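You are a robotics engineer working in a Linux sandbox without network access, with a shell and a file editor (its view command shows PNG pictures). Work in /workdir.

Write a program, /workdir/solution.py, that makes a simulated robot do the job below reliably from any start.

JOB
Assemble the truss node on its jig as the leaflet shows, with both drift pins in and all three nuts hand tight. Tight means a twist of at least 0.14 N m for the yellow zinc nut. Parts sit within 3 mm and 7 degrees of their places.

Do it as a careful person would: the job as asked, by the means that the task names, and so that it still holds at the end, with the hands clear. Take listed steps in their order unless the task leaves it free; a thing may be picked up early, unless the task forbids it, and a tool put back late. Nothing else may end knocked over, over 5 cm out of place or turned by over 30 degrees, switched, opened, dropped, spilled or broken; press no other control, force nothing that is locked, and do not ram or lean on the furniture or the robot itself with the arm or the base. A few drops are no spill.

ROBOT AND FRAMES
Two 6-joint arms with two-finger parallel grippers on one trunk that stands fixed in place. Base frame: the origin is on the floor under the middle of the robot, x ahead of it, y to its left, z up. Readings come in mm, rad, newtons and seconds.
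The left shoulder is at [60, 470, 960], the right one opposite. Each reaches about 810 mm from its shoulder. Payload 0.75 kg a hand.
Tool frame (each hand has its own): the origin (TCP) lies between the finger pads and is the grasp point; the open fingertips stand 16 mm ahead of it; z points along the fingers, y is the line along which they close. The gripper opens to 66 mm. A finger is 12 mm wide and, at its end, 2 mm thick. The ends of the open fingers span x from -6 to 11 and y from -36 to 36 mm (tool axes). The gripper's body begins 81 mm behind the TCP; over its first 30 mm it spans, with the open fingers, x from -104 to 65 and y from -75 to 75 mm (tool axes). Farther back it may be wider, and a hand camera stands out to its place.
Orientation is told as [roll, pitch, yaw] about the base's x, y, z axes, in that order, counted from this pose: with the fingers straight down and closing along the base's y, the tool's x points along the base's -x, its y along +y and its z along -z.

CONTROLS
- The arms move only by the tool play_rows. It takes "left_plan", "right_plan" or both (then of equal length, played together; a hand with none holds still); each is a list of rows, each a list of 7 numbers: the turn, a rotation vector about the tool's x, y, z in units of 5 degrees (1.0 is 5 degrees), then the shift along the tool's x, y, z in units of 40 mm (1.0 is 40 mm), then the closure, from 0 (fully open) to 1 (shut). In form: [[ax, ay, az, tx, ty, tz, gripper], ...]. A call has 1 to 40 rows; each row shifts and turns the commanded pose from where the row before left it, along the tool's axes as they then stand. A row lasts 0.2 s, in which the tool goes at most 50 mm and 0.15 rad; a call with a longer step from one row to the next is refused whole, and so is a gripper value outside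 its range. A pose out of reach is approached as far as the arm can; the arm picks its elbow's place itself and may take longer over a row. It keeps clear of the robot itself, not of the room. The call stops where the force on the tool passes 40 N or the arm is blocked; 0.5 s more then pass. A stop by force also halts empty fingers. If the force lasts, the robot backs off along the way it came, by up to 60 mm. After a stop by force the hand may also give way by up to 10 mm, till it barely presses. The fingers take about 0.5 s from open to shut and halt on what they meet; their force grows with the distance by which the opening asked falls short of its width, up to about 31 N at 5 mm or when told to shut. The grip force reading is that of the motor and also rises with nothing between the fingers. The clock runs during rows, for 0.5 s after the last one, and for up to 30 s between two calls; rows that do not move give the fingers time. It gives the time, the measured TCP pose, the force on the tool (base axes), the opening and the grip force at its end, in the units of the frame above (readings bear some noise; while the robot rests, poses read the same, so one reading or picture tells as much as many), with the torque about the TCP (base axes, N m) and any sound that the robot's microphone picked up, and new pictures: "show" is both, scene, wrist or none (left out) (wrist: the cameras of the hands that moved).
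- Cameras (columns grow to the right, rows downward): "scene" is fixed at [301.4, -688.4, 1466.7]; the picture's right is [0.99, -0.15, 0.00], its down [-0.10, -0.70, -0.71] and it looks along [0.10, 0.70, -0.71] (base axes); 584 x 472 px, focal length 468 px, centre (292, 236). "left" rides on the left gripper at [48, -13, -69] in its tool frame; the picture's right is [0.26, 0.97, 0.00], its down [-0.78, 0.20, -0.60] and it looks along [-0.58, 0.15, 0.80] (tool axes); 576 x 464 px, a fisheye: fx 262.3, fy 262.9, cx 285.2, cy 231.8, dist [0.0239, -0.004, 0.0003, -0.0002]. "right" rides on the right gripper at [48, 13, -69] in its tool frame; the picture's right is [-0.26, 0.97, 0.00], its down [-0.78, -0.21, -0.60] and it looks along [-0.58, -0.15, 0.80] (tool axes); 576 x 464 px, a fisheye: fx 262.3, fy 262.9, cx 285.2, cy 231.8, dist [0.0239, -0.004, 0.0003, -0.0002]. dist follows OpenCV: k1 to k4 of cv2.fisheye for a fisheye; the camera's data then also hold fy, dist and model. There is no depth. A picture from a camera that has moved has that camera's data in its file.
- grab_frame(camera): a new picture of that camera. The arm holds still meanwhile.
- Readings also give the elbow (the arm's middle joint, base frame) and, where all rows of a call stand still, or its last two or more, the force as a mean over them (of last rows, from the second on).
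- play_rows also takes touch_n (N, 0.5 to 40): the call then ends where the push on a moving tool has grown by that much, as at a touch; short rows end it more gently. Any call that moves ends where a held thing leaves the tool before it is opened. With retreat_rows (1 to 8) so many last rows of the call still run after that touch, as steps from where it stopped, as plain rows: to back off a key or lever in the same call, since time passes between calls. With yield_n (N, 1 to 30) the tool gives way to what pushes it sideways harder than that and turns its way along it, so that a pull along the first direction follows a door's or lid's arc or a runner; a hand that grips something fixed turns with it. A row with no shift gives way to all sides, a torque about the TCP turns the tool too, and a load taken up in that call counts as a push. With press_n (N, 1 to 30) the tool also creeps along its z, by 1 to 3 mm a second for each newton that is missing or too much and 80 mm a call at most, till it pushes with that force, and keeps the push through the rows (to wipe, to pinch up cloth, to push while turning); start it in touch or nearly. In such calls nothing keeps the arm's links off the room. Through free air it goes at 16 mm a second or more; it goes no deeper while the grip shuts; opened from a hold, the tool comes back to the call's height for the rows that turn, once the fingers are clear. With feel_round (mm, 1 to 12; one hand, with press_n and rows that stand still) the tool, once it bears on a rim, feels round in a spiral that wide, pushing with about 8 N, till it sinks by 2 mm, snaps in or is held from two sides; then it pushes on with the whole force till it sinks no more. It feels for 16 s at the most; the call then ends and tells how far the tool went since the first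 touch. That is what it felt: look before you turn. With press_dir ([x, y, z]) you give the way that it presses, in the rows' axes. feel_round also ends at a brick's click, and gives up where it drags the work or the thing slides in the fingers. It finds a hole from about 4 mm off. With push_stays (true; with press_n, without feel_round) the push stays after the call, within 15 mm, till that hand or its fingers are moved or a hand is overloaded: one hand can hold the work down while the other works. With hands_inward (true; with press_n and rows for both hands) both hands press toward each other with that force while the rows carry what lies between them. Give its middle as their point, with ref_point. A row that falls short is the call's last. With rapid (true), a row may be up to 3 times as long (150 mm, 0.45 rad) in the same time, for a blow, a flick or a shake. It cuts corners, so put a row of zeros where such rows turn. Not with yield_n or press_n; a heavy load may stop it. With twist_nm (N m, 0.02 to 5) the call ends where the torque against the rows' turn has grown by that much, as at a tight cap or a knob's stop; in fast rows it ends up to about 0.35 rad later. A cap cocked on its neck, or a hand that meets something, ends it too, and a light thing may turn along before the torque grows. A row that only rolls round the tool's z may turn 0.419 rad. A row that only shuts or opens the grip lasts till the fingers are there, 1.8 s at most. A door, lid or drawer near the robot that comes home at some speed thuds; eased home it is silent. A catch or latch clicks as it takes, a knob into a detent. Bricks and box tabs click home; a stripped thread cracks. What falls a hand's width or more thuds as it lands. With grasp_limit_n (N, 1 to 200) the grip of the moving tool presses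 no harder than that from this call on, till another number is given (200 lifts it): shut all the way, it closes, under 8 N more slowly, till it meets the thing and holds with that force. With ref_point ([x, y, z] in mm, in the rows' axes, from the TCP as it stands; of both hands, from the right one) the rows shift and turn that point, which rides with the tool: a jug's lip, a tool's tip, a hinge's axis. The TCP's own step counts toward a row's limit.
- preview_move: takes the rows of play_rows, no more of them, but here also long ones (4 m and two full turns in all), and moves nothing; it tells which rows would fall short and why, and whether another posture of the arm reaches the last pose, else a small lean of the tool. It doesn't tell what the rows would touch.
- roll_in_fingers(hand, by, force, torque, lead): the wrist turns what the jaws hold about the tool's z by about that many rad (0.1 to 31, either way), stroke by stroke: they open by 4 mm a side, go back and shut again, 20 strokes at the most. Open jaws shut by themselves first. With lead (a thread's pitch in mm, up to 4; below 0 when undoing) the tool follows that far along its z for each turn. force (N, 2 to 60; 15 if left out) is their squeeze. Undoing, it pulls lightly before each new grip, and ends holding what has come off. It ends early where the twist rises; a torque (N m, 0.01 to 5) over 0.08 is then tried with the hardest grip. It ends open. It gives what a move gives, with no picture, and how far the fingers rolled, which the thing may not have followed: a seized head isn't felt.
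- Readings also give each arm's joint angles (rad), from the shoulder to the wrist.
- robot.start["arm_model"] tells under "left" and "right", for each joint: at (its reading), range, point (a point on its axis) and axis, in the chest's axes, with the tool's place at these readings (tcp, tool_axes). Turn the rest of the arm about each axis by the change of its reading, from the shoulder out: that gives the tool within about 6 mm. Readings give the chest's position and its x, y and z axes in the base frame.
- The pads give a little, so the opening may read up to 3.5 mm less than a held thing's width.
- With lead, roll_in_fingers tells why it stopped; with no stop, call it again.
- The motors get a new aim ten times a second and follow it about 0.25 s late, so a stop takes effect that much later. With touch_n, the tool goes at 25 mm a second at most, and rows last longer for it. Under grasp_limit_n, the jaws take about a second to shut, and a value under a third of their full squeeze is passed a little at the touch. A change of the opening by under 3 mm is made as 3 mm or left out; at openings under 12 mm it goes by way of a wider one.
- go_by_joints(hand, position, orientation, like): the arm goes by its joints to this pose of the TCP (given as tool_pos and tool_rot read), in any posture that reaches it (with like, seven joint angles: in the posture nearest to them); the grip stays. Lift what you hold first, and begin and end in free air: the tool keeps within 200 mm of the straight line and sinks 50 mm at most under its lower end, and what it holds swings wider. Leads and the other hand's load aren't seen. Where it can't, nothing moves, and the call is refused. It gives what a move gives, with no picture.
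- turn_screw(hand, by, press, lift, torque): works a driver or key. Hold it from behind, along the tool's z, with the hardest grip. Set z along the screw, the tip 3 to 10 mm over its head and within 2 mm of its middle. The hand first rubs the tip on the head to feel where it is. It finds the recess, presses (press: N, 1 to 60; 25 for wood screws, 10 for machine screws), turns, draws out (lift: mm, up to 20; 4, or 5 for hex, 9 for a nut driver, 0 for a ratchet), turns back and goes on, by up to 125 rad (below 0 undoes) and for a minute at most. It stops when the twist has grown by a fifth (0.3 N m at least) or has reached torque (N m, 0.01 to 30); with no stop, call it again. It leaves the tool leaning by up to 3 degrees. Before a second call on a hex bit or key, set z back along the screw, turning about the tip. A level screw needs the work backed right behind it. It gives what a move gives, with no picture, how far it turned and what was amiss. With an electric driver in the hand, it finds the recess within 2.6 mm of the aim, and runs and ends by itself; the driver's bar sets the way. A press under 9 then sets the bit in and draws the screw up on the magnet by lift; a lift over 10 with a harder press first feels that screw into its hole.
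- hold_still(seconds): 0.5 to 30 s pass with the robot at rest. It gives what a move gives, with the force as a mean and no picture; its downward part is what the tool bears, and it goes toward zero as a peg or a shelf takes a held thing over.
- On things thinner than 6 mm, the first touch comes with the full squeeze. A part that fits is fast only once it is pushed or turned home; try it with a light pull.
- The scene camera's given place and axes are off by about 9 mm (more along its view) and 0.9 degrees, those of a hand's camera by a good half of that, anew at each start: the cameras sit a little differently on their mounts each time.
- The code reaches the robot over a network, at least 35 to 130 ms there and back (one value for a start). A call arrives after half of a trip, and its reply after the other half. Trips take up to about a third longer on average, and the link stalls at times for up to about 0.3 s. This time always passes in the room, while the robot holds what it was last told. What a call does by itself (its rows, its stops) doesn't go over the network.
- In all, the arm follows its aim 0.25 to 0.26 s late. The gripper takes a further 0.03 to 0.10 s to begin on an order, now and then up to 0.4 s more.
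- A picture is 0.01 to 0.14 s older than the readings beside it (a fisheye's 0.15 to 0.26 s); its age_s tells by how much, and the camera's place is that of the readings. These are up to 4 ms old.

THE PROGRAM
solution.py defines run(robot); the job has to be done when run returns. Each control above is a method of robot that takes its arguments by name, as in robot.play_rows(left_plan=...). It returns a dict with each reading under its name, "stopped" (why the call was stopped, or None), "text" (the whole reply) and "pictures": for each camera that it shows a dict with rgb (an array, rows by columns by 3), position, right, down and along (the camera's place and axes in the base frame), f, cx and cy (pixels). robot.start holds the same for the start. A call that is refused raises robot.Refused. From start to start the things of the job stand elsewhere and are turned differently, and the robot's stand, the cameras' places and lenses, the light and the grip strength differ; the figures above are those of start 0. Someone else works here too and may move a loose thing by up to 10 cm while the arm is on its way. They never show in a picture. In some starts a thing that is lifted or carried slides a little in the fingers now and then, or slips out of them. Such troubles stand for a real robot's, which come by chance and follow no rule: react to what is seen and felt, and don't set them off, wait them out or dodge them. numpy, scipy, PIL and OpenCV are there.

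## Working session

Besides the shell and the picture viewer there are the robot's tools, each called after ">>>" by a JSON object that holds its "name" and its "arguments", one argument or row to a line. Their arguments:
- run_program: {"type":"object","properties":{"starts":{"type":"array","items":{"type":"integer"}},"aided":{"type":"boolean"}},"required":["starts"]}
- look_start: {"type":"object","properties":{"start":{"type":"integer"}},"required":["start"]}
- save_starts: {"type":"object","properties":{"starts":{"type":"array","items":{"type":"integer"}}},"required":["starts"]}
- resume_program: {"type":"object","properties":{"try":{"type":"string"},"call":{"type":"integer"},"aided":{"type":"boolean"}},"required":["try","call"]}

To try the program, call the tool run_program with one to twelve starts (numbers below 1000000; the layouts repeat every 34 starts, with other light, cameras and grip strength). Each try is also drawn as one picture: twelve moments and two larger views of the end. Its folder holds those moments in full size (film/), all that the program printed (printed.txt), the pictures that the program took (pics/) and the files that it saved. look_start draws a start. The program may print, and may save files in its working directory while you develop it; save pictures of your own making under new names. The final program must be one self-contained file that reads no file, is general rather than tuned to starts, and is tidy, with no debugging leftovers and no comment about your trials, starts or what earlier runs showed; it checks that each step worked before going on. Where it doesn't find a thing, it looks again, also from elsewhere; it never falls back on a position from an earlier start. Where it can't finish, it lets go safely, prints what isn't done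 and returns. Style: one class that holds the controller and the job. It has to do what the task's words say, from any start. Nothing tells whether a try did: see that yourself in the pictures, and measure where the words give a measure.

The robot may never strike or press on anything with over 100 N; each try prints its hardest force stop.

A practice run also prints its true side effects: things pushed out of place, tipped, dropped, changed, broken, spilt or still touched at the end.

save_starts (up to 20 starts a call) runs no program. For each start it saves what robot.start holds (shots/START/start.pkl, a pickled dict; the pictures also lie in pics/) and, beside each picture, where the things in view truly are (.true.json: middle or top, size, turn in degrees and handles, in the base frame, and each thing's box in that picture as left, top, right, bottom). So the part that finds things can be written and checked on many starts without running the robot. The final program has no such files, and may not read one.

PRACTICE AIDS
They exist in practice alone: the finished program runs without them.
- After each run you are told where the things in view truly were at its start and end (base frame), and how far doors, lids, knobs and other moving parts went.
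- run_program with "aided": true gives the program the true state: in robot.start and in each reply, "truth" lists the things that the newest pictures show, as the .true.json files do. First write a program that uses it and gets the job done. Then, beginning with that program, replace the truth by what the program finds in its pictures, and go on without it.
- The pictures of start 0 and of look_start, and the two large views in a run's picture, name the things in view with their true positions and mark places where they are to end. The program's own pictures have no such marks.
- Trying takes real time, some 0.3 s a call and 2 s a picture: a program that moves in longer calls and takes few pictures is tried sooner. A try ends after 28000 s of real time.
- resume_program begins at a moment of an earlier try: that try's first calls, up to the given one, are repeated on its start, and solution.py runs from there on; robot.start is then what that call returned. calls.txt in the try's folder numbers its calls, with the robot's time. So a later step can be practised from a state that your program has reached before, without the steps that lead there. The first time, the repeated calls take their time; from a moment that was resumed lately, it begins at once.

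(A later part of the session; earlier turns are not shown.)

View /workdir/tmp/o.png

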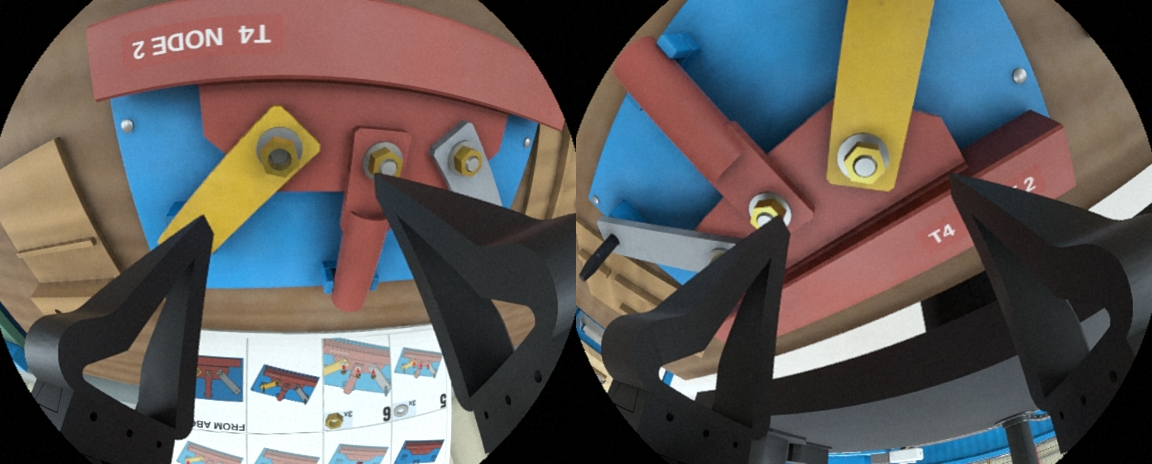

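>>> {"name": "run_program", "arguments": {
  "starts": [194,195,196,200,202,203,231,232,267,269,213,219]
}}

```text
start 194: the program ran to its end; ended at 1550 s after 1001 calls; force stops 0; side effects: none; picture: runs/043_start194/film.png
truly, at the start (base frame, mm): long flat brace middle [341.0, 346.0, 765.0], turned -77.0 degrees; short flat brace middle [424.0, 365.0, 765.0], turned -77.0 degrees; tube strut middle [566.0, 409.0, 757.0], turned 15.0 degrees; drift pin middle [633.0, -283.0, 792.0], turned -108.0 degrees; drift pin middle [608.0, -359.0, 792.0], turned -108.0 degrees; large washer middle [557.0, -240.0, 759.0], turned -108.0 degrees; large washer middle [540.0, -295.0, 759.0], turned -108.0 degrees; large washer middle [522.0, -350.0, 759.0], turned -108.0 degrees; yellow zinc nut middle [281.0, -226.0, 745.0], turned 96.0 degrees; yellow zinc nut middle [566.0, -141.0, 757.0], turned -125.0 degrees; yellow zinc nut middle [282.0, -116.0, 745.0], turned 31.0 degrees; brace rest middle [424.0, 365.0, 750.0], turned -77.0 degrees; fixings holder middle [542.0, -296.0, 760.0], turned -108.0 degrees
truly, at the end (base frame, mm): long flat brace middle [474.0, 142.0, 780.0], turned 45.0 degrees; short flat brace middle [463.0, -73.0, 780.0], turned -45.0 degrees; tube strut middle [495.0, 29.0, 780.0], turned -90.0 degrees; drift pin middle [520.0, 188.0, 795.0], turned 154.0 degrees; drift pin middle [498.0, -108.0, 795.0], turned -79.0 degrees; large washer middle [435.0, 29.0, 788.0], turned -155.0 degrees; large washer middle [428.0, 97.0, 785.0], turned -97.0 degrees; yellow zinc nut middle [281.0, -226.0, 745.0], turned 96.0 degrees; yellow zinc nut middle [566.0, -141.0, 757.0], turned -125.0 degrees; yellow zinc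 nut middle [282.0, -116.0, 745.0], turned 31.0 degrees; brace rest middle [424.0, 365.0, 750.0], turned -77.0 degrees; fixings holder middle [542.0, -296.0, 760.0], turned -108.0 degrees
the right arm was stopped in row 7 (right hand): the held thing left the tool; the commanded pose is now the measured one
the washer isn't where it was
no way was found to handle the washer
no way was found to handle the washer
dragged washer
the washer isn't where it was
the washer isn't where it was
no way was found to handle the washer
the washer isn't where it was
the washer isn't where it was
the washer isn't where it was
the washer isn't where it was
the washer isn't where it was
the washer isn't where it was
the washer isn't where it was
Not done: right washer, middle nut, left nut, right nut

start 195: the program ran to its end; ended at 2171 s after 1062 calls; force stops 0; side effects: none; picture: runs/043_start195/film.png
truly, at the start (base frame, mm): long flat brace middle [488.0, 333.0, 765.0], turned -76.0 degrees; short flat brace middle [570.0, 353.0, 765.0], turned -76.0 degrees; tube strut middle [709.0, 392.0, 761.0], turned 67.0 degrees; drift pin middle [676.0, -298.0, 792.0], turned -118.0 degrees; drift pin middle [638.0, -369.0, 792.0], turned -118.0 degrees; large washer middle [609.0, -242.0, 759.0], turned -118.0 degrees; large washer middle [582.0, -293.0, 759.0], turned -118.0 degrees; large washer middle [555.0, -345.0, 759.0], turned -118.0 degrees; yellow zinc nut middle [462.0, -288.0, 755.0], turned 164.0 degrees; yellow zinc nut middle [562.0, 35.0, 757.0], turned -117.0 degrees; yellow zinc nut middle [339.0, -219.0, 745.0], turned -75.0 degrees; fixings holder middle [584.0, -295.0, 760.0], turned -118.0 degrees
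truly, at the end (base frame, mm): long flat brace middle [523.0, 142.0, 780.0], turned -135.0 degrees; short flat brace middle [513.0, -72.0, 780.0], turned 135.0 degrees; tube strut middle [545.0, 29.0, 780.0], turned -90.0 degrees; drift pin middle [569.0, 189.0, 794.0], turned -118.0 degrees; drift pin middle [548.0, -107.0, 795.0], turned -92.0 degrees; large washer middle [478.0, -37.0, 785.0], turned -173.0 degrees; large washer middle [478.0, -37.0, 788.0], turned -83.0 degrees; large washer middle [478.0, 97.0, 785.0], turned -82.0 degrees; yellow zinc nut middle [462.0, -288.0, 755.0], turned 164.0 degrees; yellow zinc nut middle [485.0, 30.0, 789.0], turned -67.0 degrees; yellow zinc nut middle [339.0, -219.0, 745.0], turned -75.0 degrees; brace rest middle [570.0, 353.0, 750.0], turned -76.0 degrees; fixings holder middle [584.0, -295.0, 760.0], turned -118.0 degrees
the middle washer didn't go on
twist 0.2
twist 0.24
twist 0.29
twist 0.25
twist 0.21
twist 0.16
twist 0.13
twist 0.15
twist 0.17
twist 0.23
twist 0.18
twist -0.03
twist 0.13
twist 0.22
Not done: middle nut, left nut, right nut

start 196: the program ran to its end; ended at 1693 s after 823 calls; force stops 0; side effects: none; picture: runs/043_start196/film.png
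truly, at the start (base frame, mm): long flat brace middle [356.0, 351.0, 765.0], turned -96.0 degrees; short flat brace middle [440.0, 342.0, 765.0], turned -96.0 degrees; tube strut middle [525.0, 387.0, 765.0], turned 176.0 degrees; drift pin middle [464.0, -284.0, 792.0], turned -81.0 degrees; drift pin middle [477.0, -363.0, 792.0], turned -81.0 degrees; large washer middle [377.0, -280.0, 759.0], turned -81.0 degrees; large washer middle [387.0, -337.0, 759.0], turned -81.0 degrees; large washer middle [396.0, -394.0, 759.0], turned -81.0 degrees; yellow zinc nut middle [570.0, -477.0, 745.0], turned 174.0 degrees; yellow zinc nut middle [517.0, -107.0, 757.0], turned 106.0 degrees; yellow zinc nut middle [672.0, -171.0, 745.0], turned 89.0 degrees; fixings holder middle [389.0, -337.0, 760.0], turned -81.0 degrees; brace rest middle [440.0, 342.0, 750.0], turned -96.0 degrees; truss node leaflet middle [749.0, 89.0, 873.0], turned -77.0 degrees
truly, at the end (base frame, mm): long flat brace middle [473.0, 93.0, 780.0], turned 45.0 degrees; short flat brace middle [463.0, -123.0, 780.0], turned 135.0 degrees; tube strut middle [496.0, -20.0, 780.0], turned -90.0 degrees; drift pin middle [519.0, 139.0, 794.0], turned 18.0 degrees; drift pin middle [499.0, -159.0, 795.0], turned -56.0 degrees; large washer middle [435.0, -20.0, 785.0], turned 6.0 degrees; large washer middle [427.0, 48.0, 785.0], turned 124.0 degrees; large washer middle [428.0, -87.0, 785.0], turned -116.0 degrees; yellow zinc nut middle [427.0, 47.0, 792.0], turned -66.0 degrees; yellow zinc nut middle [435.0, -20.0, 792.0], turned 91.0 degrees; yellow zinc nut middle [427.0, -87.0, 792.0], turned 77.0 degrees; fixings holder middle [389.0, -336.0, 760.0], turned -81.0 degrees; brace rest middle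 [440.0, 342.0, 750.0], turned -96.0 degrees
the drift pin isn't where it was
the drift pin isn't where it was
the drift pin isn't where it was
the drift pin isn't where it was
the drift pin isn't where it was
the drift pin isn't where it was
the fingers missed the drift pin
the drift pin isn't where it was
the drift pin isn't where it was
the fingers missed the drift pin
the drift pin isn't where it was
the fingers missed the drift pin
the drift pin isn't where it was
the fingers missed the drift pin
the fingers missed the drift pin
the fingers missed the drift pin
the fingers missed the drift pin
the fingers missed the drift pin
twist 0.42
twist 0.48
twist 0.37
The truss node is assembled.

start 200: the program ran to its end; ended at 1323 s after 574 calls; force stops 0; side effects: none; picture: runs/043_start200/film.png
truly, at the start (base frame, mm): long flat brace middle [328.0, 390.0, 765.0], turned -82.0 degrees; short flat brace middle [412.0, 402.0, 765.0], turned -82.0 degrees; tube strut middle [434.0, 250.0, 757.0], turned -87.0 degrees; drift pin middle [579.0, -266.0, 792.0], turned -87.0 degrees; drift pin middle [583.0, -346.0, 792.0], turned -87.0 degrees; large washer middle [494.0, -252.0, 759.0], turned -87.0 degrees; large washer middle [496.0, -310.0, 759.0], turned -87.0 degrees; large washer middle [499.0, -368.0, 759.0], turned -87.0 degrees; yellow zinc nut middle [663.0, -204.0, 745.0], turned 74.0 degrees; yellow zinc nut middle [549.0, -28.0, 757.0], turned -151.0 degrees; yellow zinc nut middle [300.0, -309.0, 745.0], turned 77.0 degrees; fixings holder middle [499.0, -310.0, 760.0], turned -87.0 degrees; brace rest middle [412.0, 402.0, 750.0], turned -82.0 degrees
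truly, at the end (base frame, mm): long flat brace middle [473.0, 143.0, 780.0], turned 45.0 degrees; short flat brace middle [462.0, -72.0, 780.0], turned -45.0 degrees; tube strut middle [494.0, 29.0, 780.0], turned -90.0 degrees; drift pin middle [519.0, 189.0, 794.0], turned 136.0 degrees; drift pin middle [498.0, -108.0, 794.0], turned -60.0 degrees; large washer middle [436.0, 30.0, 785.0], turned -97.0 degrees; large washer middle [427.0, 98.0, 785.0], turned 52.0 degrees; large washer middle [427.0, -36.0, 785.0], turned -103.0 degrees; yellow zinc nut middle [427.0, 97.0, 792.0], turned 173.0 degrees; yellow zinc nut middle [435.0, 30.0, 792.0], turned -130.0 degrees; yellow zinc nut middle [427.0, -37.0, 792.0], turned 4.0 degrees; brace rest middle [412.0, 402.0, 750.0], turned -82.0 degrees; fixings holder middle [499.0, -310.0, 760.0], turned -87.0 degrees
twist 0.45
twist 0.49
twist 0.47
The truss node is assembled.

start 202: the program ran to its end; ended at 1594 s after 760 calls; force stops 0; side effects: none; picture: runs/043_start202/film.png
truly, at the start (base frame, mm): long flat brace middle [385.0, 278.0, 765.0], turned -72.0 degrees; short flat brace middle [466.0, 305.0, 765.0], turned -72.0 degrees; tube strut middle [558.0, 360.0, 765.0], turned 36.0 degrees; drift pin middle [613.0, -377.0, 792.0], turned -97.0 degrees; drift pin middle [603.0, -457.0, 792.0], turned -97.0 degrees; large washer middle [531.0, -349.0, 759.0], turned -97.0 degrees; large washer middle [524.0, -407.0, 759.0], turned -97.0 degrees; large washer middle [517.0, -464.0, 759.0], turned -97.0 degrees; yellow zinc nut middle [357.0, -299.0, 745.0], turned -37.0 degrees; yellow zinc nut middle [333.0, -358.0, 745.0], turned 178.0 degrees; yellow zinc nut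 middle [375.0, -400.0, 745.0], turned 10.0 degrees; fixings holder middle [526.0, -407.0, 760.0], turned -97.0 degrees; brace rest middle [466.0, 305.0, 750.0], turned -72.0 degrees
truly, at the end (base frame, mm): long flat brace middle [524.0, 44.0, 780.0], turned -135.0 degrees; short flat brace middle [513.0, -173.0, 780.0], turned 135.0 degrees; tube strut middle [545.0, -70.0, 780.0], turned -89.0 degrees; drift pin middle [570.0, 90.0, 795.0], turned 27.0 degrees; drift pin middle [548.0, -208.0, 795.0], turned -69.0 degrees; large washer middle [485.0, -71.0, 785.0], turned -109.0 degrees; large washer middle [478.0, -2.0, 785.0], turned -113.0 degrees; large washer middle [478.0, -137.0, 785.0], turned -130.0 degrees; yellow zinc nut middle [485.0, -70.0, 792.0], turned -32.0 degrees; yellow zinc nut middle [477.0, -3.0, 792.0], turned -37.0 degrees; yellow zinc nut middle [477.0, -137.0, 792.0], turned 95.0 degrees; brace rest middle [466.0, 305.0, 750.0], turned -72.0 degrees; fixings holder middle [526.0, -407.0, 760.0], turned -97.0 degrees
the long brace didn't go on
twist 0.01
twist 0.5
twist 0.41
twist 0.41
The truss node is assembled.

start 203: the program ran to its end; ended at 1215 s after 556 calls; force stops 0; side effects: none; picture: runs/043_start203/film.png
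truly, at the start (base frame, mm): long flat brace middle [343.0, 387.0, 765.0], turned -76.0 degrees; short flat brace middle [425.0, 407.0, 765.0], turned -76.0 degrees; tube strut middle [579.0, 163.0, 757.0], turned -164.0 degrees; drift pin middle [466.0, -309.0, 792.0], turned -104.0 degrees; drift pin middle [447.0, -387.0, 792.0], turned -104.0 degrees; large washer middle [388.0, -272.0, 759.0], turned -104.0 degrees; large washer middle [374.0, -328.0, 759.0], turned -104.0 degrees; large washer middle [360.0, -384.0, 759.0], turned -104.0 degrees; yellow zinc nut middle [348.0, -141.0, 757.0], turned -47.0 degrees; yellow zinc nut middle [596.0, -66.0, 745.0], turned -125.0 degrees; yellow zinc nut middle [600.0, -207.0, 745.0], turned 38.0 degrees; fixings holder middle [376.0, -328.0, 760.0], turned -104.0 degrees; truss node leaflet middle [740.0, -17.0, 873.0], turned -88.0 degrees
truly, at the end (base frame, mm): long flat brace middle [424.0, 143.0, 780.0], turned -135.0 degrees; short flat brace middle [413.0, -72.0, 780.0], turned -45.0 degrees; tube strut middle [446.0, 29.0, 780.0], turned -90.0 degrees; drift pin middle [470.0, 189.0, 795.0], turned -125.0 degrees; drift pin middle [449.0, -107.0, 795.0], turned -65.0 degrees; large washer middle [385.0, 31.0, 785.0], turned -99.0 degrees; large washer middle [378.0, 98.0, 785.0], turned -130.0 degrees; large washer middle [378.0, -37.0, 785.0], turned -99.0 degrees; yellow zinc nut middle [385.0, 30.0, 792.0], turned 50.0 degrees; yellow zinc nut middle [377.0, -37.0, 792.0], turned -144.0 degrees; yellow zinc nut middle [377.0, 97.0, 792.0], turned 105.0 degrees; brace rest middle [425.0, 407.0, 750.0], turned -76.0 degrees; fixings holder middle [376.0, -328.0, 760.0], turned -104.0 degrees
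twist 0.52
twist 0.47
twist 0.4
The truss node is assembled.

start 231: the program ran to its end; ended at 1527 s after 696 calls; force stops 0; side effects: none; picture: runs/043_start231/film.png
truly, at the start (base frame, mm): long flat brace middle [436.0, 438.0, 765.0], turned -88.0 degrees; short flat brace middle [521.0, 441.0, 765.0], turned -88.0 degrees; tube strut middle [696.0, 399.0, 759.0], turned 119.0 degrees; drift pin middle [528.0, -205.0, 792.0], turned -94.0 degrees; drift pin middle [522.0, -285.0, 792.0], turned -94.0 degrees; large washer middle [445.0, -181.0, 759.0], turned -94.0 degrees; large washer middle [440.0, -239.0, 759.0], turned -94.0 degrees; large washer middle [436.0, -296.0, 759.0], turned -94.0 degrees; yellow zinc nut middle [321.0, -114.0, 750.0], turned -86.0 degrees; yellow zinc nut middle [638.0, -270.0, 745.0], turned 177.0 degrees; yellow zinc nut middle [500.0, -379.0, 745.0], turned -127.0 degrees; fixings holder middle [443.0, -239.0, 760.0], turned -94.0 degrees; truss node leaflet middle [732.0, 18.0, 873.0], turned -82.0 degrees; brace rest middle [521.0, 441.0, 750.0], turned -88.0 degrees
truly, at the end (base frame, mm): long flat brace middle [474.0, 193.0, 780.0], turned 45.0 degrees; short flat brace middle [463.0, -23.0, 780.0], turned 135.0 degrees; tube strut middle [496.0, 79.0, 780.0], turned -90.0 degrees; drift pin middle [520.0, 239.0, 795.0], turned -152.0 degrees; drift pin middle [498.0, -58.0, 794.0], turned -70.0 degrees; large washer middle [436.0, 81.0, 785.0], turned -117.0 degrees; large washer middle [427.0, 147.0, 785.0], turned -104.0 degrees; large washer middle [428.0, 13.0, 785.0], turned -114.0 degrees; yellow zinc nut middle [435.0, 80.0, 792.0], turned 30.0 degrees; yellow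 zinc nut middle [427.0, 147.0, 792.0], turned -95.0 degrees; yellow zinc nut middle [427.0, 13.0, 792.0], turned -142.0 degrees; brace rest middle [521.0, 441.0, 750.0], turned -88.0 degrees; fixings holder middle [443.0, -239.0, 760.0], turned -94.0 degrees
the middle nut didn't go on
twist 0.49
twist 0.47
twist 0.29
The truss node is assembled.

start 232: the program ran to its end; ended at 1413 s after 651 calls; force stops 0; side effects: none; picture: runs/043_start232/film.png
truly, at the start (base frame, mm): long flat brace middle [407.0, 247.0, 765.0], turned -90.0 degrees; short flat brace middle [492.0, 247.0, 765.0], turned -90.0 degrees; tube strut middle [513.0, 98.0, 757.0], turned 84.0 degrees; drift pin middle [618.0, -430.0, 792.0], turned -110.0 degrees; drift pin middle [591.0, -505.0, 792.0], turned -110.0 degrees; large washer middle [544.0, -385.0, 759.0], turned -110.0 degrees; large washer middle [524.0, -439.0, 759.0], turned -110.0 degrees; large washer middle [505.0, -494.0, 759.0], turned -110.0 degrees; yellow zinc nut middle [658.0, -172.0, 745.0], turned 51.0 degrees; yellow zinc nut middle [645.0, -287.0, 745.0], turned 14.0 degrees; yellow zinc nut middle [313.0, -206.0, 749.0], turned 74.0 degrees; brace rest middle [492.0, 247.0, 750.0], turned -90.0 degrees; fixings holder middle [527.0, -440.0, 760.0], turned -110.0 degrees
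truly, at the end (base frame, mm): long flat brace middle [473.0, -7.0, 780.0], turned -135.0 degrees; short flat brace middle [463.0, -222.0, 780.0], turned 135.0 degrees; tube strut middle [496.0, -121.0, 780.0], turned -90.0 degrees; drift pin middle [519.0, 39.0, 794.0], turned -22.0 degrees; drift pin middle [498.0, -258.0, 794.0], turned -68.0 degrees; large washer middle [436.0, -120.0, 785.0], turned -114.0 degrees; large washer middle [427.0, -53.0, 785.0], turned -158.0 degrees; large washer middle [428.0, -187.0, 785.0], turned -111.0 degrees; yellow zinc nut middle [427.0, -53.0, 792.0], turned 135.0 degrees; yellow zinc nut middle [435.0, -120.0, 792.0], turned 11.0 degrees; yellow zinc nut middle [427.0, -187.0, 792.0], turned -16.0 degrees; fixings holder middle [527.0, -440.0, 760.0], turned -110.0 degrees; brace rest middle [492.0, 247.0, 750.0], turned -90.0 degrees
twist 0.42
twist 0.44
dragged nut
dragged nut
dragged nut
twist 0.04
twist 0.44
The truss node is assembled.

start 267: the program ran to its end; ended at 1558 s after 746 calls; force stops 1, the hardest at 40 N; side effects: none; picture: runs/043_start267/film.png
truly, at the start (base frame, mm): long flat brace middle [470.0, 423.0, 765.0], turned -109.0 degrees; short flat brace middle [551.0, 395.0, 765.0], turned -109.0 degrees; tube strut middle [604.0, 227.0, 757.0], turned -142.0 degrees; drift pin middle [578.0, -235.0, 792.0], turned -90.0 degrees; drift pin middle [578.0, -315.0, 792.0], turned -90.0 degrees; large washer middle [493.0, -216.0, 759.0], turned -90.0 degrees; large washer middle [493.0, -274.0, 759.0], turned -90.0 degrees; large washer middle [493.0, -332.0, 759.0], turned -90.0 degrees; yellow zinc nut middle [584.0, 15.0, 757.0], turned 38.0 degrees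; yellow zinc nut middle [657.0, -129.0, 745.0], turned -1.0 degrees; yellow zinc nut middle [447.0, -128.0, 757.0], turned 121.0 degrees; brace rest middle [551.0, 395.0, 750.0], turned -109.0 degrees
truly, at the end (base frame, mm): long flat brace middle [474.0, 143.0, 780.0], turned -135.0 degrees; short flat brace middle [463.0, -73.0, 780.0], turned 135.0 degrees; tube strut middle [496.0, 29.0, 780.0], turned -90.0 degrees; drift pin middle [519.0, 189.0, 794.0], turned 108.0 degrees; drift pin middle [499.0, -108.0, 795.0], turned -55.0 degrees; large washer middle [436.0, 30.0, 785.0], turned -112.0 degrees; large washer middle [427.0, 98.0, 785.0], turned -129.0 degrees; large washer middle [428.0, -37.0, 785.0], turned -114.0 degrees; yellow zinc nut middle [435.0, 30.0, 792.0], turned 11.0 degrees; yellow zinc nut middle [427.0, -37.0, 792.0], turned 36.0 degrees; yellow zinc nut middle [427.0, 97.0, 792.0], turned 113.0 degrees; brace rest middle [551.0, 395.0, 750.0], turned -109.0 degrees; fixings holder middle [496.0, -274.0, 760.0], turned -90.0 degrees
dragged nut
the nut isn't where it was
dragged nut
dragged nut
dragged nut
the left washer didn't go on
twist 0.4
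the left nut didn't go on
the right arm was stopped (right hand): the force on the tool passed its limit at 40 N (the readings are from after the stop); the commanded pose is now the measured one
twist 0.43
twist 0.42
The truss node is assembled.

start 269: the program ran to its end; ended at 1758 s after 790 calls; force stops 0; side effects: none; picture: runs/043_start269/film.png
truly, at the start (base frame, mm): long flat brace middle [360.0, 355.0, 765.0], turned -88.0 degrees; short flat brace middle [445.0, 359.0, 765.0], turned -88.0 degrees; tube strut middle [555.0, 459.0, 765.0], turned 174.0 degrees; drift pin middle [665.0, -217.0, 792.0], turned -79.0 degrees; drift pin middle [680.0, -296.0, 792.0], turned -79.0 degrees; large washer middle [578.0, -215.0, 759.0], turned -79.0 degrees; large washer middle [589.0, -272.0, 759.0], turned -79.0 degrees; large washer middle [600.0, -329.0, 759.0], turned -79.0 degrees; yellow zinc nut middle [379.0, -224.0, 745.0], turned -164.0 degrees; yellow zinc nut middle [524.0, 42.0, 757.0], turned -172.0 degrees; yellow zinc nut middle [555.0, -433.0, 745.0], turned -76.0 degrees; fixings holder middle [591.0, -272.0, 760.0], turned -79.0 degrees; brace rest middle [445.0, 359.0, 750.0], turned -88.0 degrees
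truly, at the end (base frame, mm): long flat brace middle [524.0, 142.0, 780.0], turned -135.0 degrees; short flat brace middle [513.0, -72.0, 780.0], turned -45.0 degrees; tube strut middle [546.0, 29.0, 780.0], turned -90.0 degrees; drift pin middle [569.0, 189.0, 795.0], turned -123.0 degrees; drift pin middle [549.0, -107.0, 795.0], turned -77.0 degrees; large washer middle [486.0, 31.0, 785.0], turned -115.0 degrees; large washer middle [477.0, 97.0, 785.0], turned -100.0 degrees; large washer middle [477.0, -36.0, 785.0], turned -113.0 degrees; yellow zinc nut middle [477.0, 97.0, 792.0], turned -139.0 degrees; yellow zinc nut middle [485.0, 30.0, 792.0], turned -172.0 degrees; yellow zinc nut middle [477.0, -37.0, 792.0], turned -164.0 degrees; brace rest middle [445.0, 359.0, 750.0], turned -88.0 degrees; fixings holder middle [591.0, -272.0, 760.0], turned -79.0 degrees
no way was found to handle the nut
dragged nut
twist 0.29
twist 0.02
twist 0.03
twist 0.49
twist 0.39
The truss node is assembled.

start 213: the program ran to its end; ended at 1512 s after 719 calls; force stops 0; side effects: none; picture: runs/043_start213/film.png
truly, at the start (base frame, mm): long flat brace middle [448.0, 425.0, 765.0], turned -100.0 degrees; short flat brace middle [532.0, 411.0, 765.0], turned -100.0 degrees; tube strut middle [678.0, 418.0, 763.0], turned -116.0 degrees; drift pin middle [552.0, -193.0, 792.0], turned -90.0 degrees; drift pin middle [552.0, -273.0, 792.0], turned -90.0 degrees; large washer middle [467.0, -175.0, 759.0], turned -90.0 degrees; large washer middle [467.0, -233.0, 759.0], turned -90.0 degrees; large washer middle [467.0, -291.0, 759.0], turned -90.0 degrees; yellow zinc nut middle [736.0, -290.0, 745.0], turned 19.0 degrees;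 yellow zinc nut middle [293.0, 41.0, 745.0], turned -156.0 degrees; yellow zinc nut middle [441.0, -369.0, 745.0], turned 8.0 degrees; fixings holder middle [469.0, -233.0, 760.0], turned -90.0 degrees; brace rest middle [532.0, 411.0, 750.0], turned -100.0 degrees
truly, at the end (base frame, mm): long flat brace middle [473.0, 193.0, 780.0], turned -135.0 degrees; short flat brace middle [463.0, -23.0, 780.0], turned 135.0 degrees; tube strut middle [496.0, 80.0, 780.0], turned -90.0 degrees; drift pin middle [519.0, 239.0, 794.0], turned 152.0 degrees; drift pin middle [498.0, -58.0, 795.0], turned -71.0 degrees; large washer middle [436.0, 81.0, 785.0], turned -111.0 degrees; large washer middle [428.0, 146.0, 785.0], turned -66.0 degrees; large washer middle [428.0, 13.0, 785.0], turned -115.0 degrees; yellow zinc nut middle [427.0, 13.0, 792.0], turned 135.0 degrees; yellow zinc nut middle [435.0, 80.0, 792.0], turned -169.0 degrees; yellow zinc nut middle [427.0, 147.0, 792.0], turned 95.0 degrees; brace rest middle [532.0, 411.0, 750.0], turned -100.0 degrees; fixings holder middle [469.0, -233.0, 760.0], turned -90.0 degrees
twist 0.4
twist 0.43
dragged nut
twist 0.3
The truss node is assembled.

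start 219: the program ran to its end; ended at 1684 s after 780 calls; force stops 0; side effects: none; picture: runs/043_start219/film.png
truly, at the start (base frame, mm): long flat brace middle [471.0, 292.0, 765.0], turned -80.0 degrees; short flat brace middle [555.0, 307.0, 765.0], turned -80.0 degrees; tube strut middle [708.0, 439.0, 757.0], turned 28.0 degrees; drift pin middle [595.0, -355.0, 792.0], turned -90.0 degrees; drift pin middle [595.0, -435.0, 792.0], turned -90.0 degrees; large washer middle [510.0, -337.0, 759.0], turned -90.0 degrees; large washer middle [510.0, -395.0, 759.0], turned -90.0 degrees; large washer middle [510.0, -453.0, 759.0], turned -90.0 degrees; yellow zinc nut middle [553.0, -148.0, 757.0], turned 145.0 degrees; yellow zinc nut middle [532.0, -536.0, 745.0], turned -14.0 degrees; yellow zinc nut middle [332.0, -269.0, 745.0], turned 105.0 degrees; fixings holder middle [513.0, -395.0, 760.0], turned -90.0 degrees; brace rest middle [555.0, 307.0, 750.0], turned -80.0 degrees
truly, at the end (base frame, mm): long flat brace middle [524.0, 43.0, 780.0], turned -135.0 degrees; short flat brace middle [513.0, -172.0, 780.0], turned 135.0 degrees; tube strut middle [545.0, -69.0, 780.0], turned 90.0 degrees; drift pin middle [570.0, 90.0, 795.0], turned 45.0 degrees; drift pin middle [549.0, -208.0, 795.0], turned -58.0 degrees; large washer middle [485.0, -69.0, 785.0], turned -118.0 degrees; large washer middle [478.0, -2.0, 785.0], turned -113.0 degrees; large washer middle [478.0, -137.0, 785.0], turned 12.0 degrees; yellow zinc nut middle [477.0, -137.0, 792.0], turned 156.0 degrees; yellow zinc nut middle [477.0, -3.0, 792.0], turned 94.0 degrees; yellow zinc nut middle [485.0, -70.0, 792.0], turned 70.0 degrees; fixings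 holder middle [512.0, -395.0, 760.0], turned -90.0 degrees; brace rest middle [555.0, 307.0, 750.0], turned -80.0 degrees
twist 0.46
twist 0.37
twist 0.47
The truss node is assembled.
```

```bash
cd /workdir; python show.py 043_start194 0 999 -q 2>/dev/null | awk '/== middle washer/{f=1} f' | grep -v "plan washer" | cut -c1-170 | head -32; echo; python show.py 043_start195 0 999 -q 2>/dev/null | awk '/== middle washer/{f=1} f' | grep -v "jig v" | cut -c1-170 | head -42
```

```text
== middle washer call 212 index 212
   jig v215 share 0.71 n 54 change [ 0.3  -0.48 -0.18] [ 0.02  0.02 -0.02]
   inspect washer v215 share 0.71 n 51 change [ 0.52 -0.77 -0.2 ] at [ 554.29 -243.54  758.85] onjig [ 197.73 -270.61   18.73] yaw -68.0 lean 0.0
   jig v227 share 0.55 n 32 change [0.8  0.18 0.73] [-0.05  0.14 -0.04]
   held washer v227 share 0.15 n 10 change [-0.06  0.02 -0.11] [-0.04 -0.3   0.02] w 25.0
   jig v230 share 0.63 n 160 change [-1.12  0.77 -0.43] [-0.04 -0.24 -0.1 ]
   held washer v230 share 0.17 n 10 change [ 0.12 -0.03 -0.28] [-0.28  0.25  0.09] w 25.0
   jig v232 share 0.66 n 144 change [-0.06 -0.01  0.01] [-0.02 -0.01  0.01]
   held washer v232 share 0.14 n 9 change [ 0.01 -0.02 -0.13] [-0.18  0.24 -0.1 ] w 25.0
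   jig v235 share 0.66 n 140 change [-0.19 -0.25 -0.28] [ 0.   -0.03  0.03]
   held washer v235 share 0.10 n 3 change [ 0.03 -0.03 -0.03] [-0.06 -0.01 -0.07] w 25.0
   enter {'ok': True, 'misses': 0}
   jig v241 share 0.63 n 199 change [0.17 0.26 0.32] [-0.03  0.04  0.  ]
   inspect washer v241 share 0.70 n 38 change [ 1.61  1.36 -1.62] at [434.73  29.06 783.91] onjig [76.61  1.37 43.88] yaw 0.6 lean 0.1
   inspect washer v241 share 0.62 n 24 change [ 1.6   1.35 -1.62] at [434.73  29.06 783.91] onjig [76.61  1.37 43.88] yaw 0.6 lean 0.1
== middle washer call 241 index 241
   jig v244 share 0.92 n 29 change [ 0.03 -0.2  -0.03] [ 0.01 -0.01  0.01]
   inspect washer v244 share 0.74 n 52 change [ 0.71 -0.24 -0.74] at [ 536.85 -298.34  758.51] onjig [ 180.62 -325.43   18.42] yaw -119.9 lean 0.0
   jig v254 share 0.82 n 20 change [ 0.25 -0.03  0.22] [ 0.01  0.04 -0.04]
   held washer v254 share 0.08 n 5 change [-0.47  0.19  0.3 ] [ 0.43 -0.48 -0.11] w 25.2
   jig v257 share 0.62 n 172 change [-0.53 -0.03 -0.75] [-0.03 -0.1   0.07]
   held washer v257 share 0.12 n 7 change [-0.03 -0.1  -0.29] [-0.21  0.67  0.06] w 25.2
   jig v259 share 0.69 n 138 change [0.21 0.16 0.22] [-0.01  0.05  0.01]
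   held washer v259 share 0.16 n 10 change [ 0.01 -0.02  0.14] [-0.07 -0.3   0.02] w 25.2
   jig v264 share 0.62 n 108 change [ 0.08 -0.1   0.08] [0.01 0.02 0.  ]
   held washer v264 share 0.10 n 2 change [ 0.36  0.04 -0.2 ] [-0.1  -0.55  0.03] w 25.2
   enter {'ok': True, 'misses': 0}
   jig v270 share 0.67 n 190 change [0.2  0.29 0.3 ] [-0.02  0.03 -0.01]
   inspect washer v270 share 0.69 n 33 change [2.21 1.46 0.67] at [435.34  29.14 786.19] onjig [77.2   1.47 46.17] yaw 0.2 lean 0.1
   inspect washer v270 share 0.60 n 24 change [2.2  1.45 0.67] at [435.34  29.14 786.19] onjig [77.2   1.47 46.17] yaw 0.2 lean 0.1
== middle washer call 270 index 270
   jig v275 share 0.64 n 241 change [-0.37 -0.29 -0.45] [ 0.08 -0.12 -0.  ]

== middle washer call 266 index 266
   plan washer held False right cost 2.03 -> middle washer [75.   0.  45.5] toolz [ 0.29  0.31 -0.91] took 0.1
   plan washer held False right cost 2.02 -> middle washer [75.   0.  45.5] toolz [ 0.26  0.33 -0.91] took 0.1
   plan washer held False right cost 2.00 -> middle washer [75.   0.  45.5] toolz [ 0.38  0.19 -0.91] took 0.1
   plan washer held False right cost 2.00 -> middle washer [75.   0.  45.5] toolz [ 0.38  0.19 -0.91] took 0.1
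   inspect washer v269 share 0.71 n 51 change [-0.88 -0.46  0.09] at [ 611.34 -244.18  759.63] onjig [ 199.32 -272.64   19.51] yaw -122.6 lean 0.0
   plan washer held False right cost 1.99 -> middle washer [75.   0.  45.5] toolz [ 0.38  0.19 -0.91] took 0.1
   held washer v277 share 0.10 n 7 change [-2.71 -0.1   0.74] [ 0.31  0.09 -0.15] w 25.2
   plan washer held True right cost 0.21 -> middle washer [75.  -0.  45.5] toolz [ 0. -0.  1.] took 0.0
   held washer v280 share 0.26 n 16 change [ 0.03  0.04 -0.09] [-0.07  0.23  0.03] w 25.2
   held washer v282 share 0.25 n 15 change [-0.04 -0.02  0.05] [-0.09  0.    0.04] w 25.2
   held washer v291 share 0.26 n 12 change [-2.67  0.02  1.15] [ 0.02 10.41 -0.01] w 24.8
   held washer v293 share 0.34 n 16 change [-2.29 -0.03  0.68] [-0.08 10.25  0.06] w 24.8
   enter {'ok': False, 'misses': 0}
   mishap {}
== middle washer call 294 index 294
   plan washer held True right cost 0.44 -> middle washer [75.   0.  45.5] toolz [ 0. -0.  1.] took 0.0
   held washer v297 share 0.77 n 45 change [-0.12 -0.02  0.17] [-0.03  0.1   0.04] w 24.8
   held washer v299 share 0.43 n 26 change [-0.15 -0.04  0.4 ] [-0.02 -0.21  0.03] w 24.8
   held washer v302 share 0.29 n 13 change [ 0.18  0.04 -0.22] [ 0.04  0.03 -0.05] w 24.8
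   enter {'ok': True, 'misses': 1}
   inspect washer v308 share 0.67 n 30 change [ 0.9   2.64 -0.67] at [488.54  31.3  784.76] onjig [75.89  2.65 44.83] yaw 0.1 lean 5.7
   inspect washer v308 share 0.39 n 15 change [ 0.9   2.64 -0.67] at [488.54  31.3  784.76] onjig [75.89  2.65 44.83] yaw 0.1 lean 5.7
== middle washer call 308 index 308
   plan washer held False right cost 3.21 -> middle washer [75.   0.  45.5] toolz [-0.1  -0.41 -0.91] took 0.1
   plan washer held False right cost 3.24 -> middle washer [75.   0.  45.5] toolz [ 0.26  0.33 -0.91] took 0.1
   plan washer held False left cost 4.47 -> middle washer [75.   0.  45.5] toolz [-0.01 -0.35 -0.94] took 0.4
   plan washer held False right cost 3.24 -> middle washer [75.   0.  45.5] toolz [ 0.26  0.33 -0.91] took 0.1
   inspect washer v311 share 0.74 n 53 change [-0.44 -1.   -0.17] at [ 583.81 -296.23  759.16] onjig [ 172.26 -324.55   19.01] yaw -22.8 lean 0.0
   plan washer held False right cost 3.25 -> middle washer [75.   0.  45.5] toolz [ 0.26  0.33 -0.91] took 0.1
   held washer v319 share 0.30 n 19 change [-0.05  0.1  -0.54] [ 0.11  0.1  -0.05] w 26.6
   plan washer held True right cost 1.06 -> middle washer [75.   0.  45.5] toolz [-0.  0.  1.] took 0.0
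   held washer v322 share 0.22 n 14 change [ 0.08 -0.01 -0.21] [ 0.09 -0.01 -0.02] w 26.6
   held washer v324 share 0.29 n 18 change [-0.04 -0.03  0.16] [ 0.05 -0.17 -0.01] w 26.6
   held washer v332 share 0.24 n 9 change [ 0.19  0.07 -0.18] [-0.05 -0.35  0.04] w 26.6
   enter {'ok': True, 'misses': 1}
   inspect washer v338 share 0.67 n 31 change [1.34 2.87 0.31] at [489.01  31.55 785.76] onjig [76.33  2.87 45.81] yaw 0.3 lean 0.0
   inspect washer v338 share 0.62 n 24 change [1.34 2.87 0.31] at [489.01  31.55 785.76] onjig [76.33  2.87 45.81] yaw 0.3 lean 0.0
== middle washer call 338 index 338
   plan washer held False right cost 3.69 -> middle washer [75.   0.  45.5] toolz [-0.1  -0.41 -0.91] took 0.4
   plan washer held False left cost 4.17 -> middle washer [75.   0.  45.5] toolz [-0.   -0.34 -0.94] took 0.4
   plan washer held False left cost 8.20 -> middle washer [75.   0.  45.5] toolz [-0.01 -0.43 -0.9 ] took 0.4
```

```bash
cd /workdir && python show.py 043_start195 338 640 -q 2>/dev/null | grep -v "jig v\|plan \|held " | cut -c1-150 | head -40; echo; python show.py 043_start196 0 999 -q 2>/dev/null | awk '/== left drift pin/{f=1} f' | grep -v "jig v\|plan " | cut -c1-170 | head -36
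```

```text
   inspect washer v338 share 0.67 n 31 change [1.34 2.87 0.31] at [489.01  31.55 785.76] onjig [76.33  2.87 45.81] yaw 0.3 lean 0.0
   inspect washer v338 share 0.62 n 24 change [1.34 2.87 0.31] at [489.01  31.55 785.76] onjig [76.33  2.87 45.81] yaw 0.3 lean 0.0
== middle washer call 338 index 338
   inspect washer v343 share 0.82 n 44 change [-0.68 -2.44  3.22] at [488.3   29.14 788.95] onjig [75.66  0.43 49.03] yaw 0.2 lean 0.0
   enter {'ok': True, 'misses': 1}
   inspect washer v376 share 0.80 n 43 change [ 0.62 -0.03  3.76] at [488.28  28.68 789.18] onjig [75.62 -0.03 49.26] yaw 0.2 lean 0.0
   inspect washer v376 share 0.82 n 44 change [ 0.62 -0.03  3.76] at [488.28  28.68 789.18] onjig [75.62 -0.03 49.26] yaw 0.2 lean 0.0
== middle washer call 376 index 376
   inspect washer v379 share 0.78 n 44 change [-0.01  0.16  0.03] at [488.28  28.83 789.21] onjig [75.61  0.13 49.29] yaw -0.3 lean 0.0
   enter {'ok': True, 'misses': 1}
   inspect washer v405 share 0.76 n 32 change [-0.08 -0.57  0.51] at [487.59  28.13 785.93] onjig [74.93 -0.57 46.  ] yaw -0.0 lean 0.3
== left washer call 405 index 405
   inspect washer v410 share 0.73 n 52 change [-0.51  0.87  0.36] at [ 555.88 -345.62  759.99] onjig [ 144.57 -374.05   19.8 ] yaw -28.5 lean 0.0
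== left washer call 425 index 425
   inspect washer v430 share 0.70 n 50 change [ 0.74  0.33 -0.07] at [413.33  -0.68 793.36] onjig [  0.74 -29.67  53.43] yaw -0.4 lean 0.0
   enter {'ok': True, 'misses': 0}
== right washer call 449 index 449
   inspect washer v454 share 0.95 n 40 change [-0.52 -3.22  4.48] at [488.09  28.16 789.24] onjig [75.39 -0.57 49.3 ] yaw -0.2 lean 6.1
   enter {'ok': True, 'misses': 0}
   inspect washer v483 share 0.81 n 32 change [0.57 0.11 0.39] at [480.21 -38.27 785.9 ] onjig [ 67.74 -67.07  45.88] yaw -45.0 lean 0.1
== middle nut call 483 index 483
   inspect nut v488 share 0.84 n 75 change [ 0.62 -0.25  0.7 ] at [413.9  178.82 797.41] onjig [  0.62 149.75  57.6 ] yaw 150.3 lean 0.0
   enter {'ok': True, 'misses': 0}
   inspect nut v510 share 0.81 n 72 change [-0.09  0.03  0.22] at [487.61  28.84 802.17] onjig [74.9   0.03 62.22] yaw 120.3 lean 0.8
== middle nut call 510 index 510
   strokes {'arm': 'left', 'cost': np.float64(2.65), 'tilt': 25, 'span': 120}
632 play_rows swing/follow/follow/play 10 t 1301.6 left [487.1, 34.8, 810.7] w 18.4 F [3.2, -1.0, 3.6] stopped in row 8 (left hand): the torque grew b
   proof {'twist': np.float64(0.2), 'width': 11.2}

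== left drift pin call 153 index 153
   inspect drift pin v156 share 0.71 n 46 change [-0.82  2.42 -2.36] at [ 457.1  -285.72  791.27] onjig [ 103.1  -261.23   51.24] yaw 80.4 lean 0.1
   held drift pin v162 share 0.72 n 59 change [-0.87  0.75  0.4 ] [ 0.53 -1.72 -1.03] w 12.1
   held drift pin v165 share 0.90 n 74 change [ 0.65 -0.03 -0.87] [-0.29 -0.88 -0.09] w 12.1
   held drift pin v167 share 0.87 n 71 change [ 0.87  0.08 -0.56] [ 0.01 -1.19 -0.09] w 12.1
   held drift pin v170 share 0.86 n 59 change [ 0.18  0.04 -0.01] [-0.01  0.47  0.07] w 12.1
   enter {'ok': True, 'misses': 0}
   inspect drift pin v176 share 0.89 n 58 change [-0.01 -0.09  0.09] at [517.07 133.72 794.5 ] onjig [159.1  159.03  54.58] yaw 45.2 lean 0.3
== right drift pin call 176 index 176
   inspect drift pin v179 share 0.87 n 58 change [-0.46 -0.49 -2.62] at [ 468.98 -368.65  793.18] onjig [ 116.16 -343.79   53.15] yaw 56.5 lean 0.0
   held drift pin v185 share 0.45 n 30 change [1.2  0.05 0.67] [-0.6   2.51  0.07] w 12.1
   held drift pin v188 share 0.10 n 7 change [0.35 0.08 0.48] [ 0.05 -0.34 -0.18] w 12.1
   held drift pin v190 share 0.14 n 10 change [0.33 0.08 0.73] [ 0.12  0.68 -0.11] w 12.1
   held drift pin v196 share 0.08 n 6 change [-0.85  0.01 -0.04] [-0.03 -2.54  0.21] w 12.2
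   enter {'ok': True, 'misses': 0}
   inspect drift pin v202 share 0.16 n 10 change [0. 0. 0.] at [ 492.82 -162.96  794.49] onjig [ 137.89 -137.89   54.5 ] yaw -45.0 lean 0.0
   mishap {}
== right drift pin call 202 index 202
   parts [('long brace', [470.0, 89.0, 780.0], np.float32(0.99)), ('short brace', [458.0, -127.0, 780.0], np.float32(0.82)), ('washer', [380.0, -342.0, 760.0], np.float32
   inspect drift pin v211 share 0.20 n 18 change [0. 0. 0.] at [ 469.7  -224.24  782.15] onjig [ 115.42 -199.41   42.13] yaw -8.0 lean 0.2
   mishap {}
== right drift pin call 211 index 211
   parts [('long brace', [470.0, 89.0, 780.0], np.float32(0.99)), ('short brace', [458.0, -127.0, 780.0], np.float32(0.82)), ('washer', [380.0, -342.0, 760.0], np.float32
   inspect drift pin v220 share 0.25 n 15 change [0. 0. 0.] at [ 456.19 -287.38  785.83] onjig [ 102.52 -262.7    45.78] yaw -70.6 lean 0.1
   mishap {}
== right drift pin call 220 index 220
   parts [('long brace', [470.0, 89.0, 780.0], np.float32(0.99)), ('short brace', [458.0, -127.0, 780.0], np.float32(0.82)), ('washer', [380.0, -342.0, 760.0], np.float32
   inspect drift pin v229 share 0.22 n 13 change [0. 0. 0.] at [ 457.11 -290.95  788.72] onjig [ 103.47 -266.3    48.68] yaw -16.5 lean 13.5
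   mishap {}
== right drift pin call 229 index 229
   parts [('long brace', [470.0, 89.0, 780.0], np.float32(0.99)), ('short brace', [458.0, -127.0, 780.0], np.float32(0.82)), ('washer', [380.0, -342.0, 760.0], np.float32
   inspect drift pin v238 share 0.56 n 9 change [ 2.41  6.93 -3.17] at [ 460.14 -283.24  783.37] onjig [ 106.39 -258.57   43.33] yaw 2.5 lean 12.2
   mishap {}
== right drift pin call 238 index 238
   parts [('long brace', [470.0, 89.0, 780.0], np.float32(0.99)), ('short brace', [458.0, -127.0, 780.0], np.float32(0.82)), ('washer', [380.0, -342.0, 760.0], np.float32
   inspect drift pin v247 share 0.32 n 20 change [0. 0. 0.] at [ 456.86 -291.02  790.62] onjig [ 103.14 -266.41   50.59] yaw 155.5 lean 14.2
```

```bash
cd /workdir && python views.py 043_start196 188 202 205 208 -s=0.9
```

```text
(no output)
```

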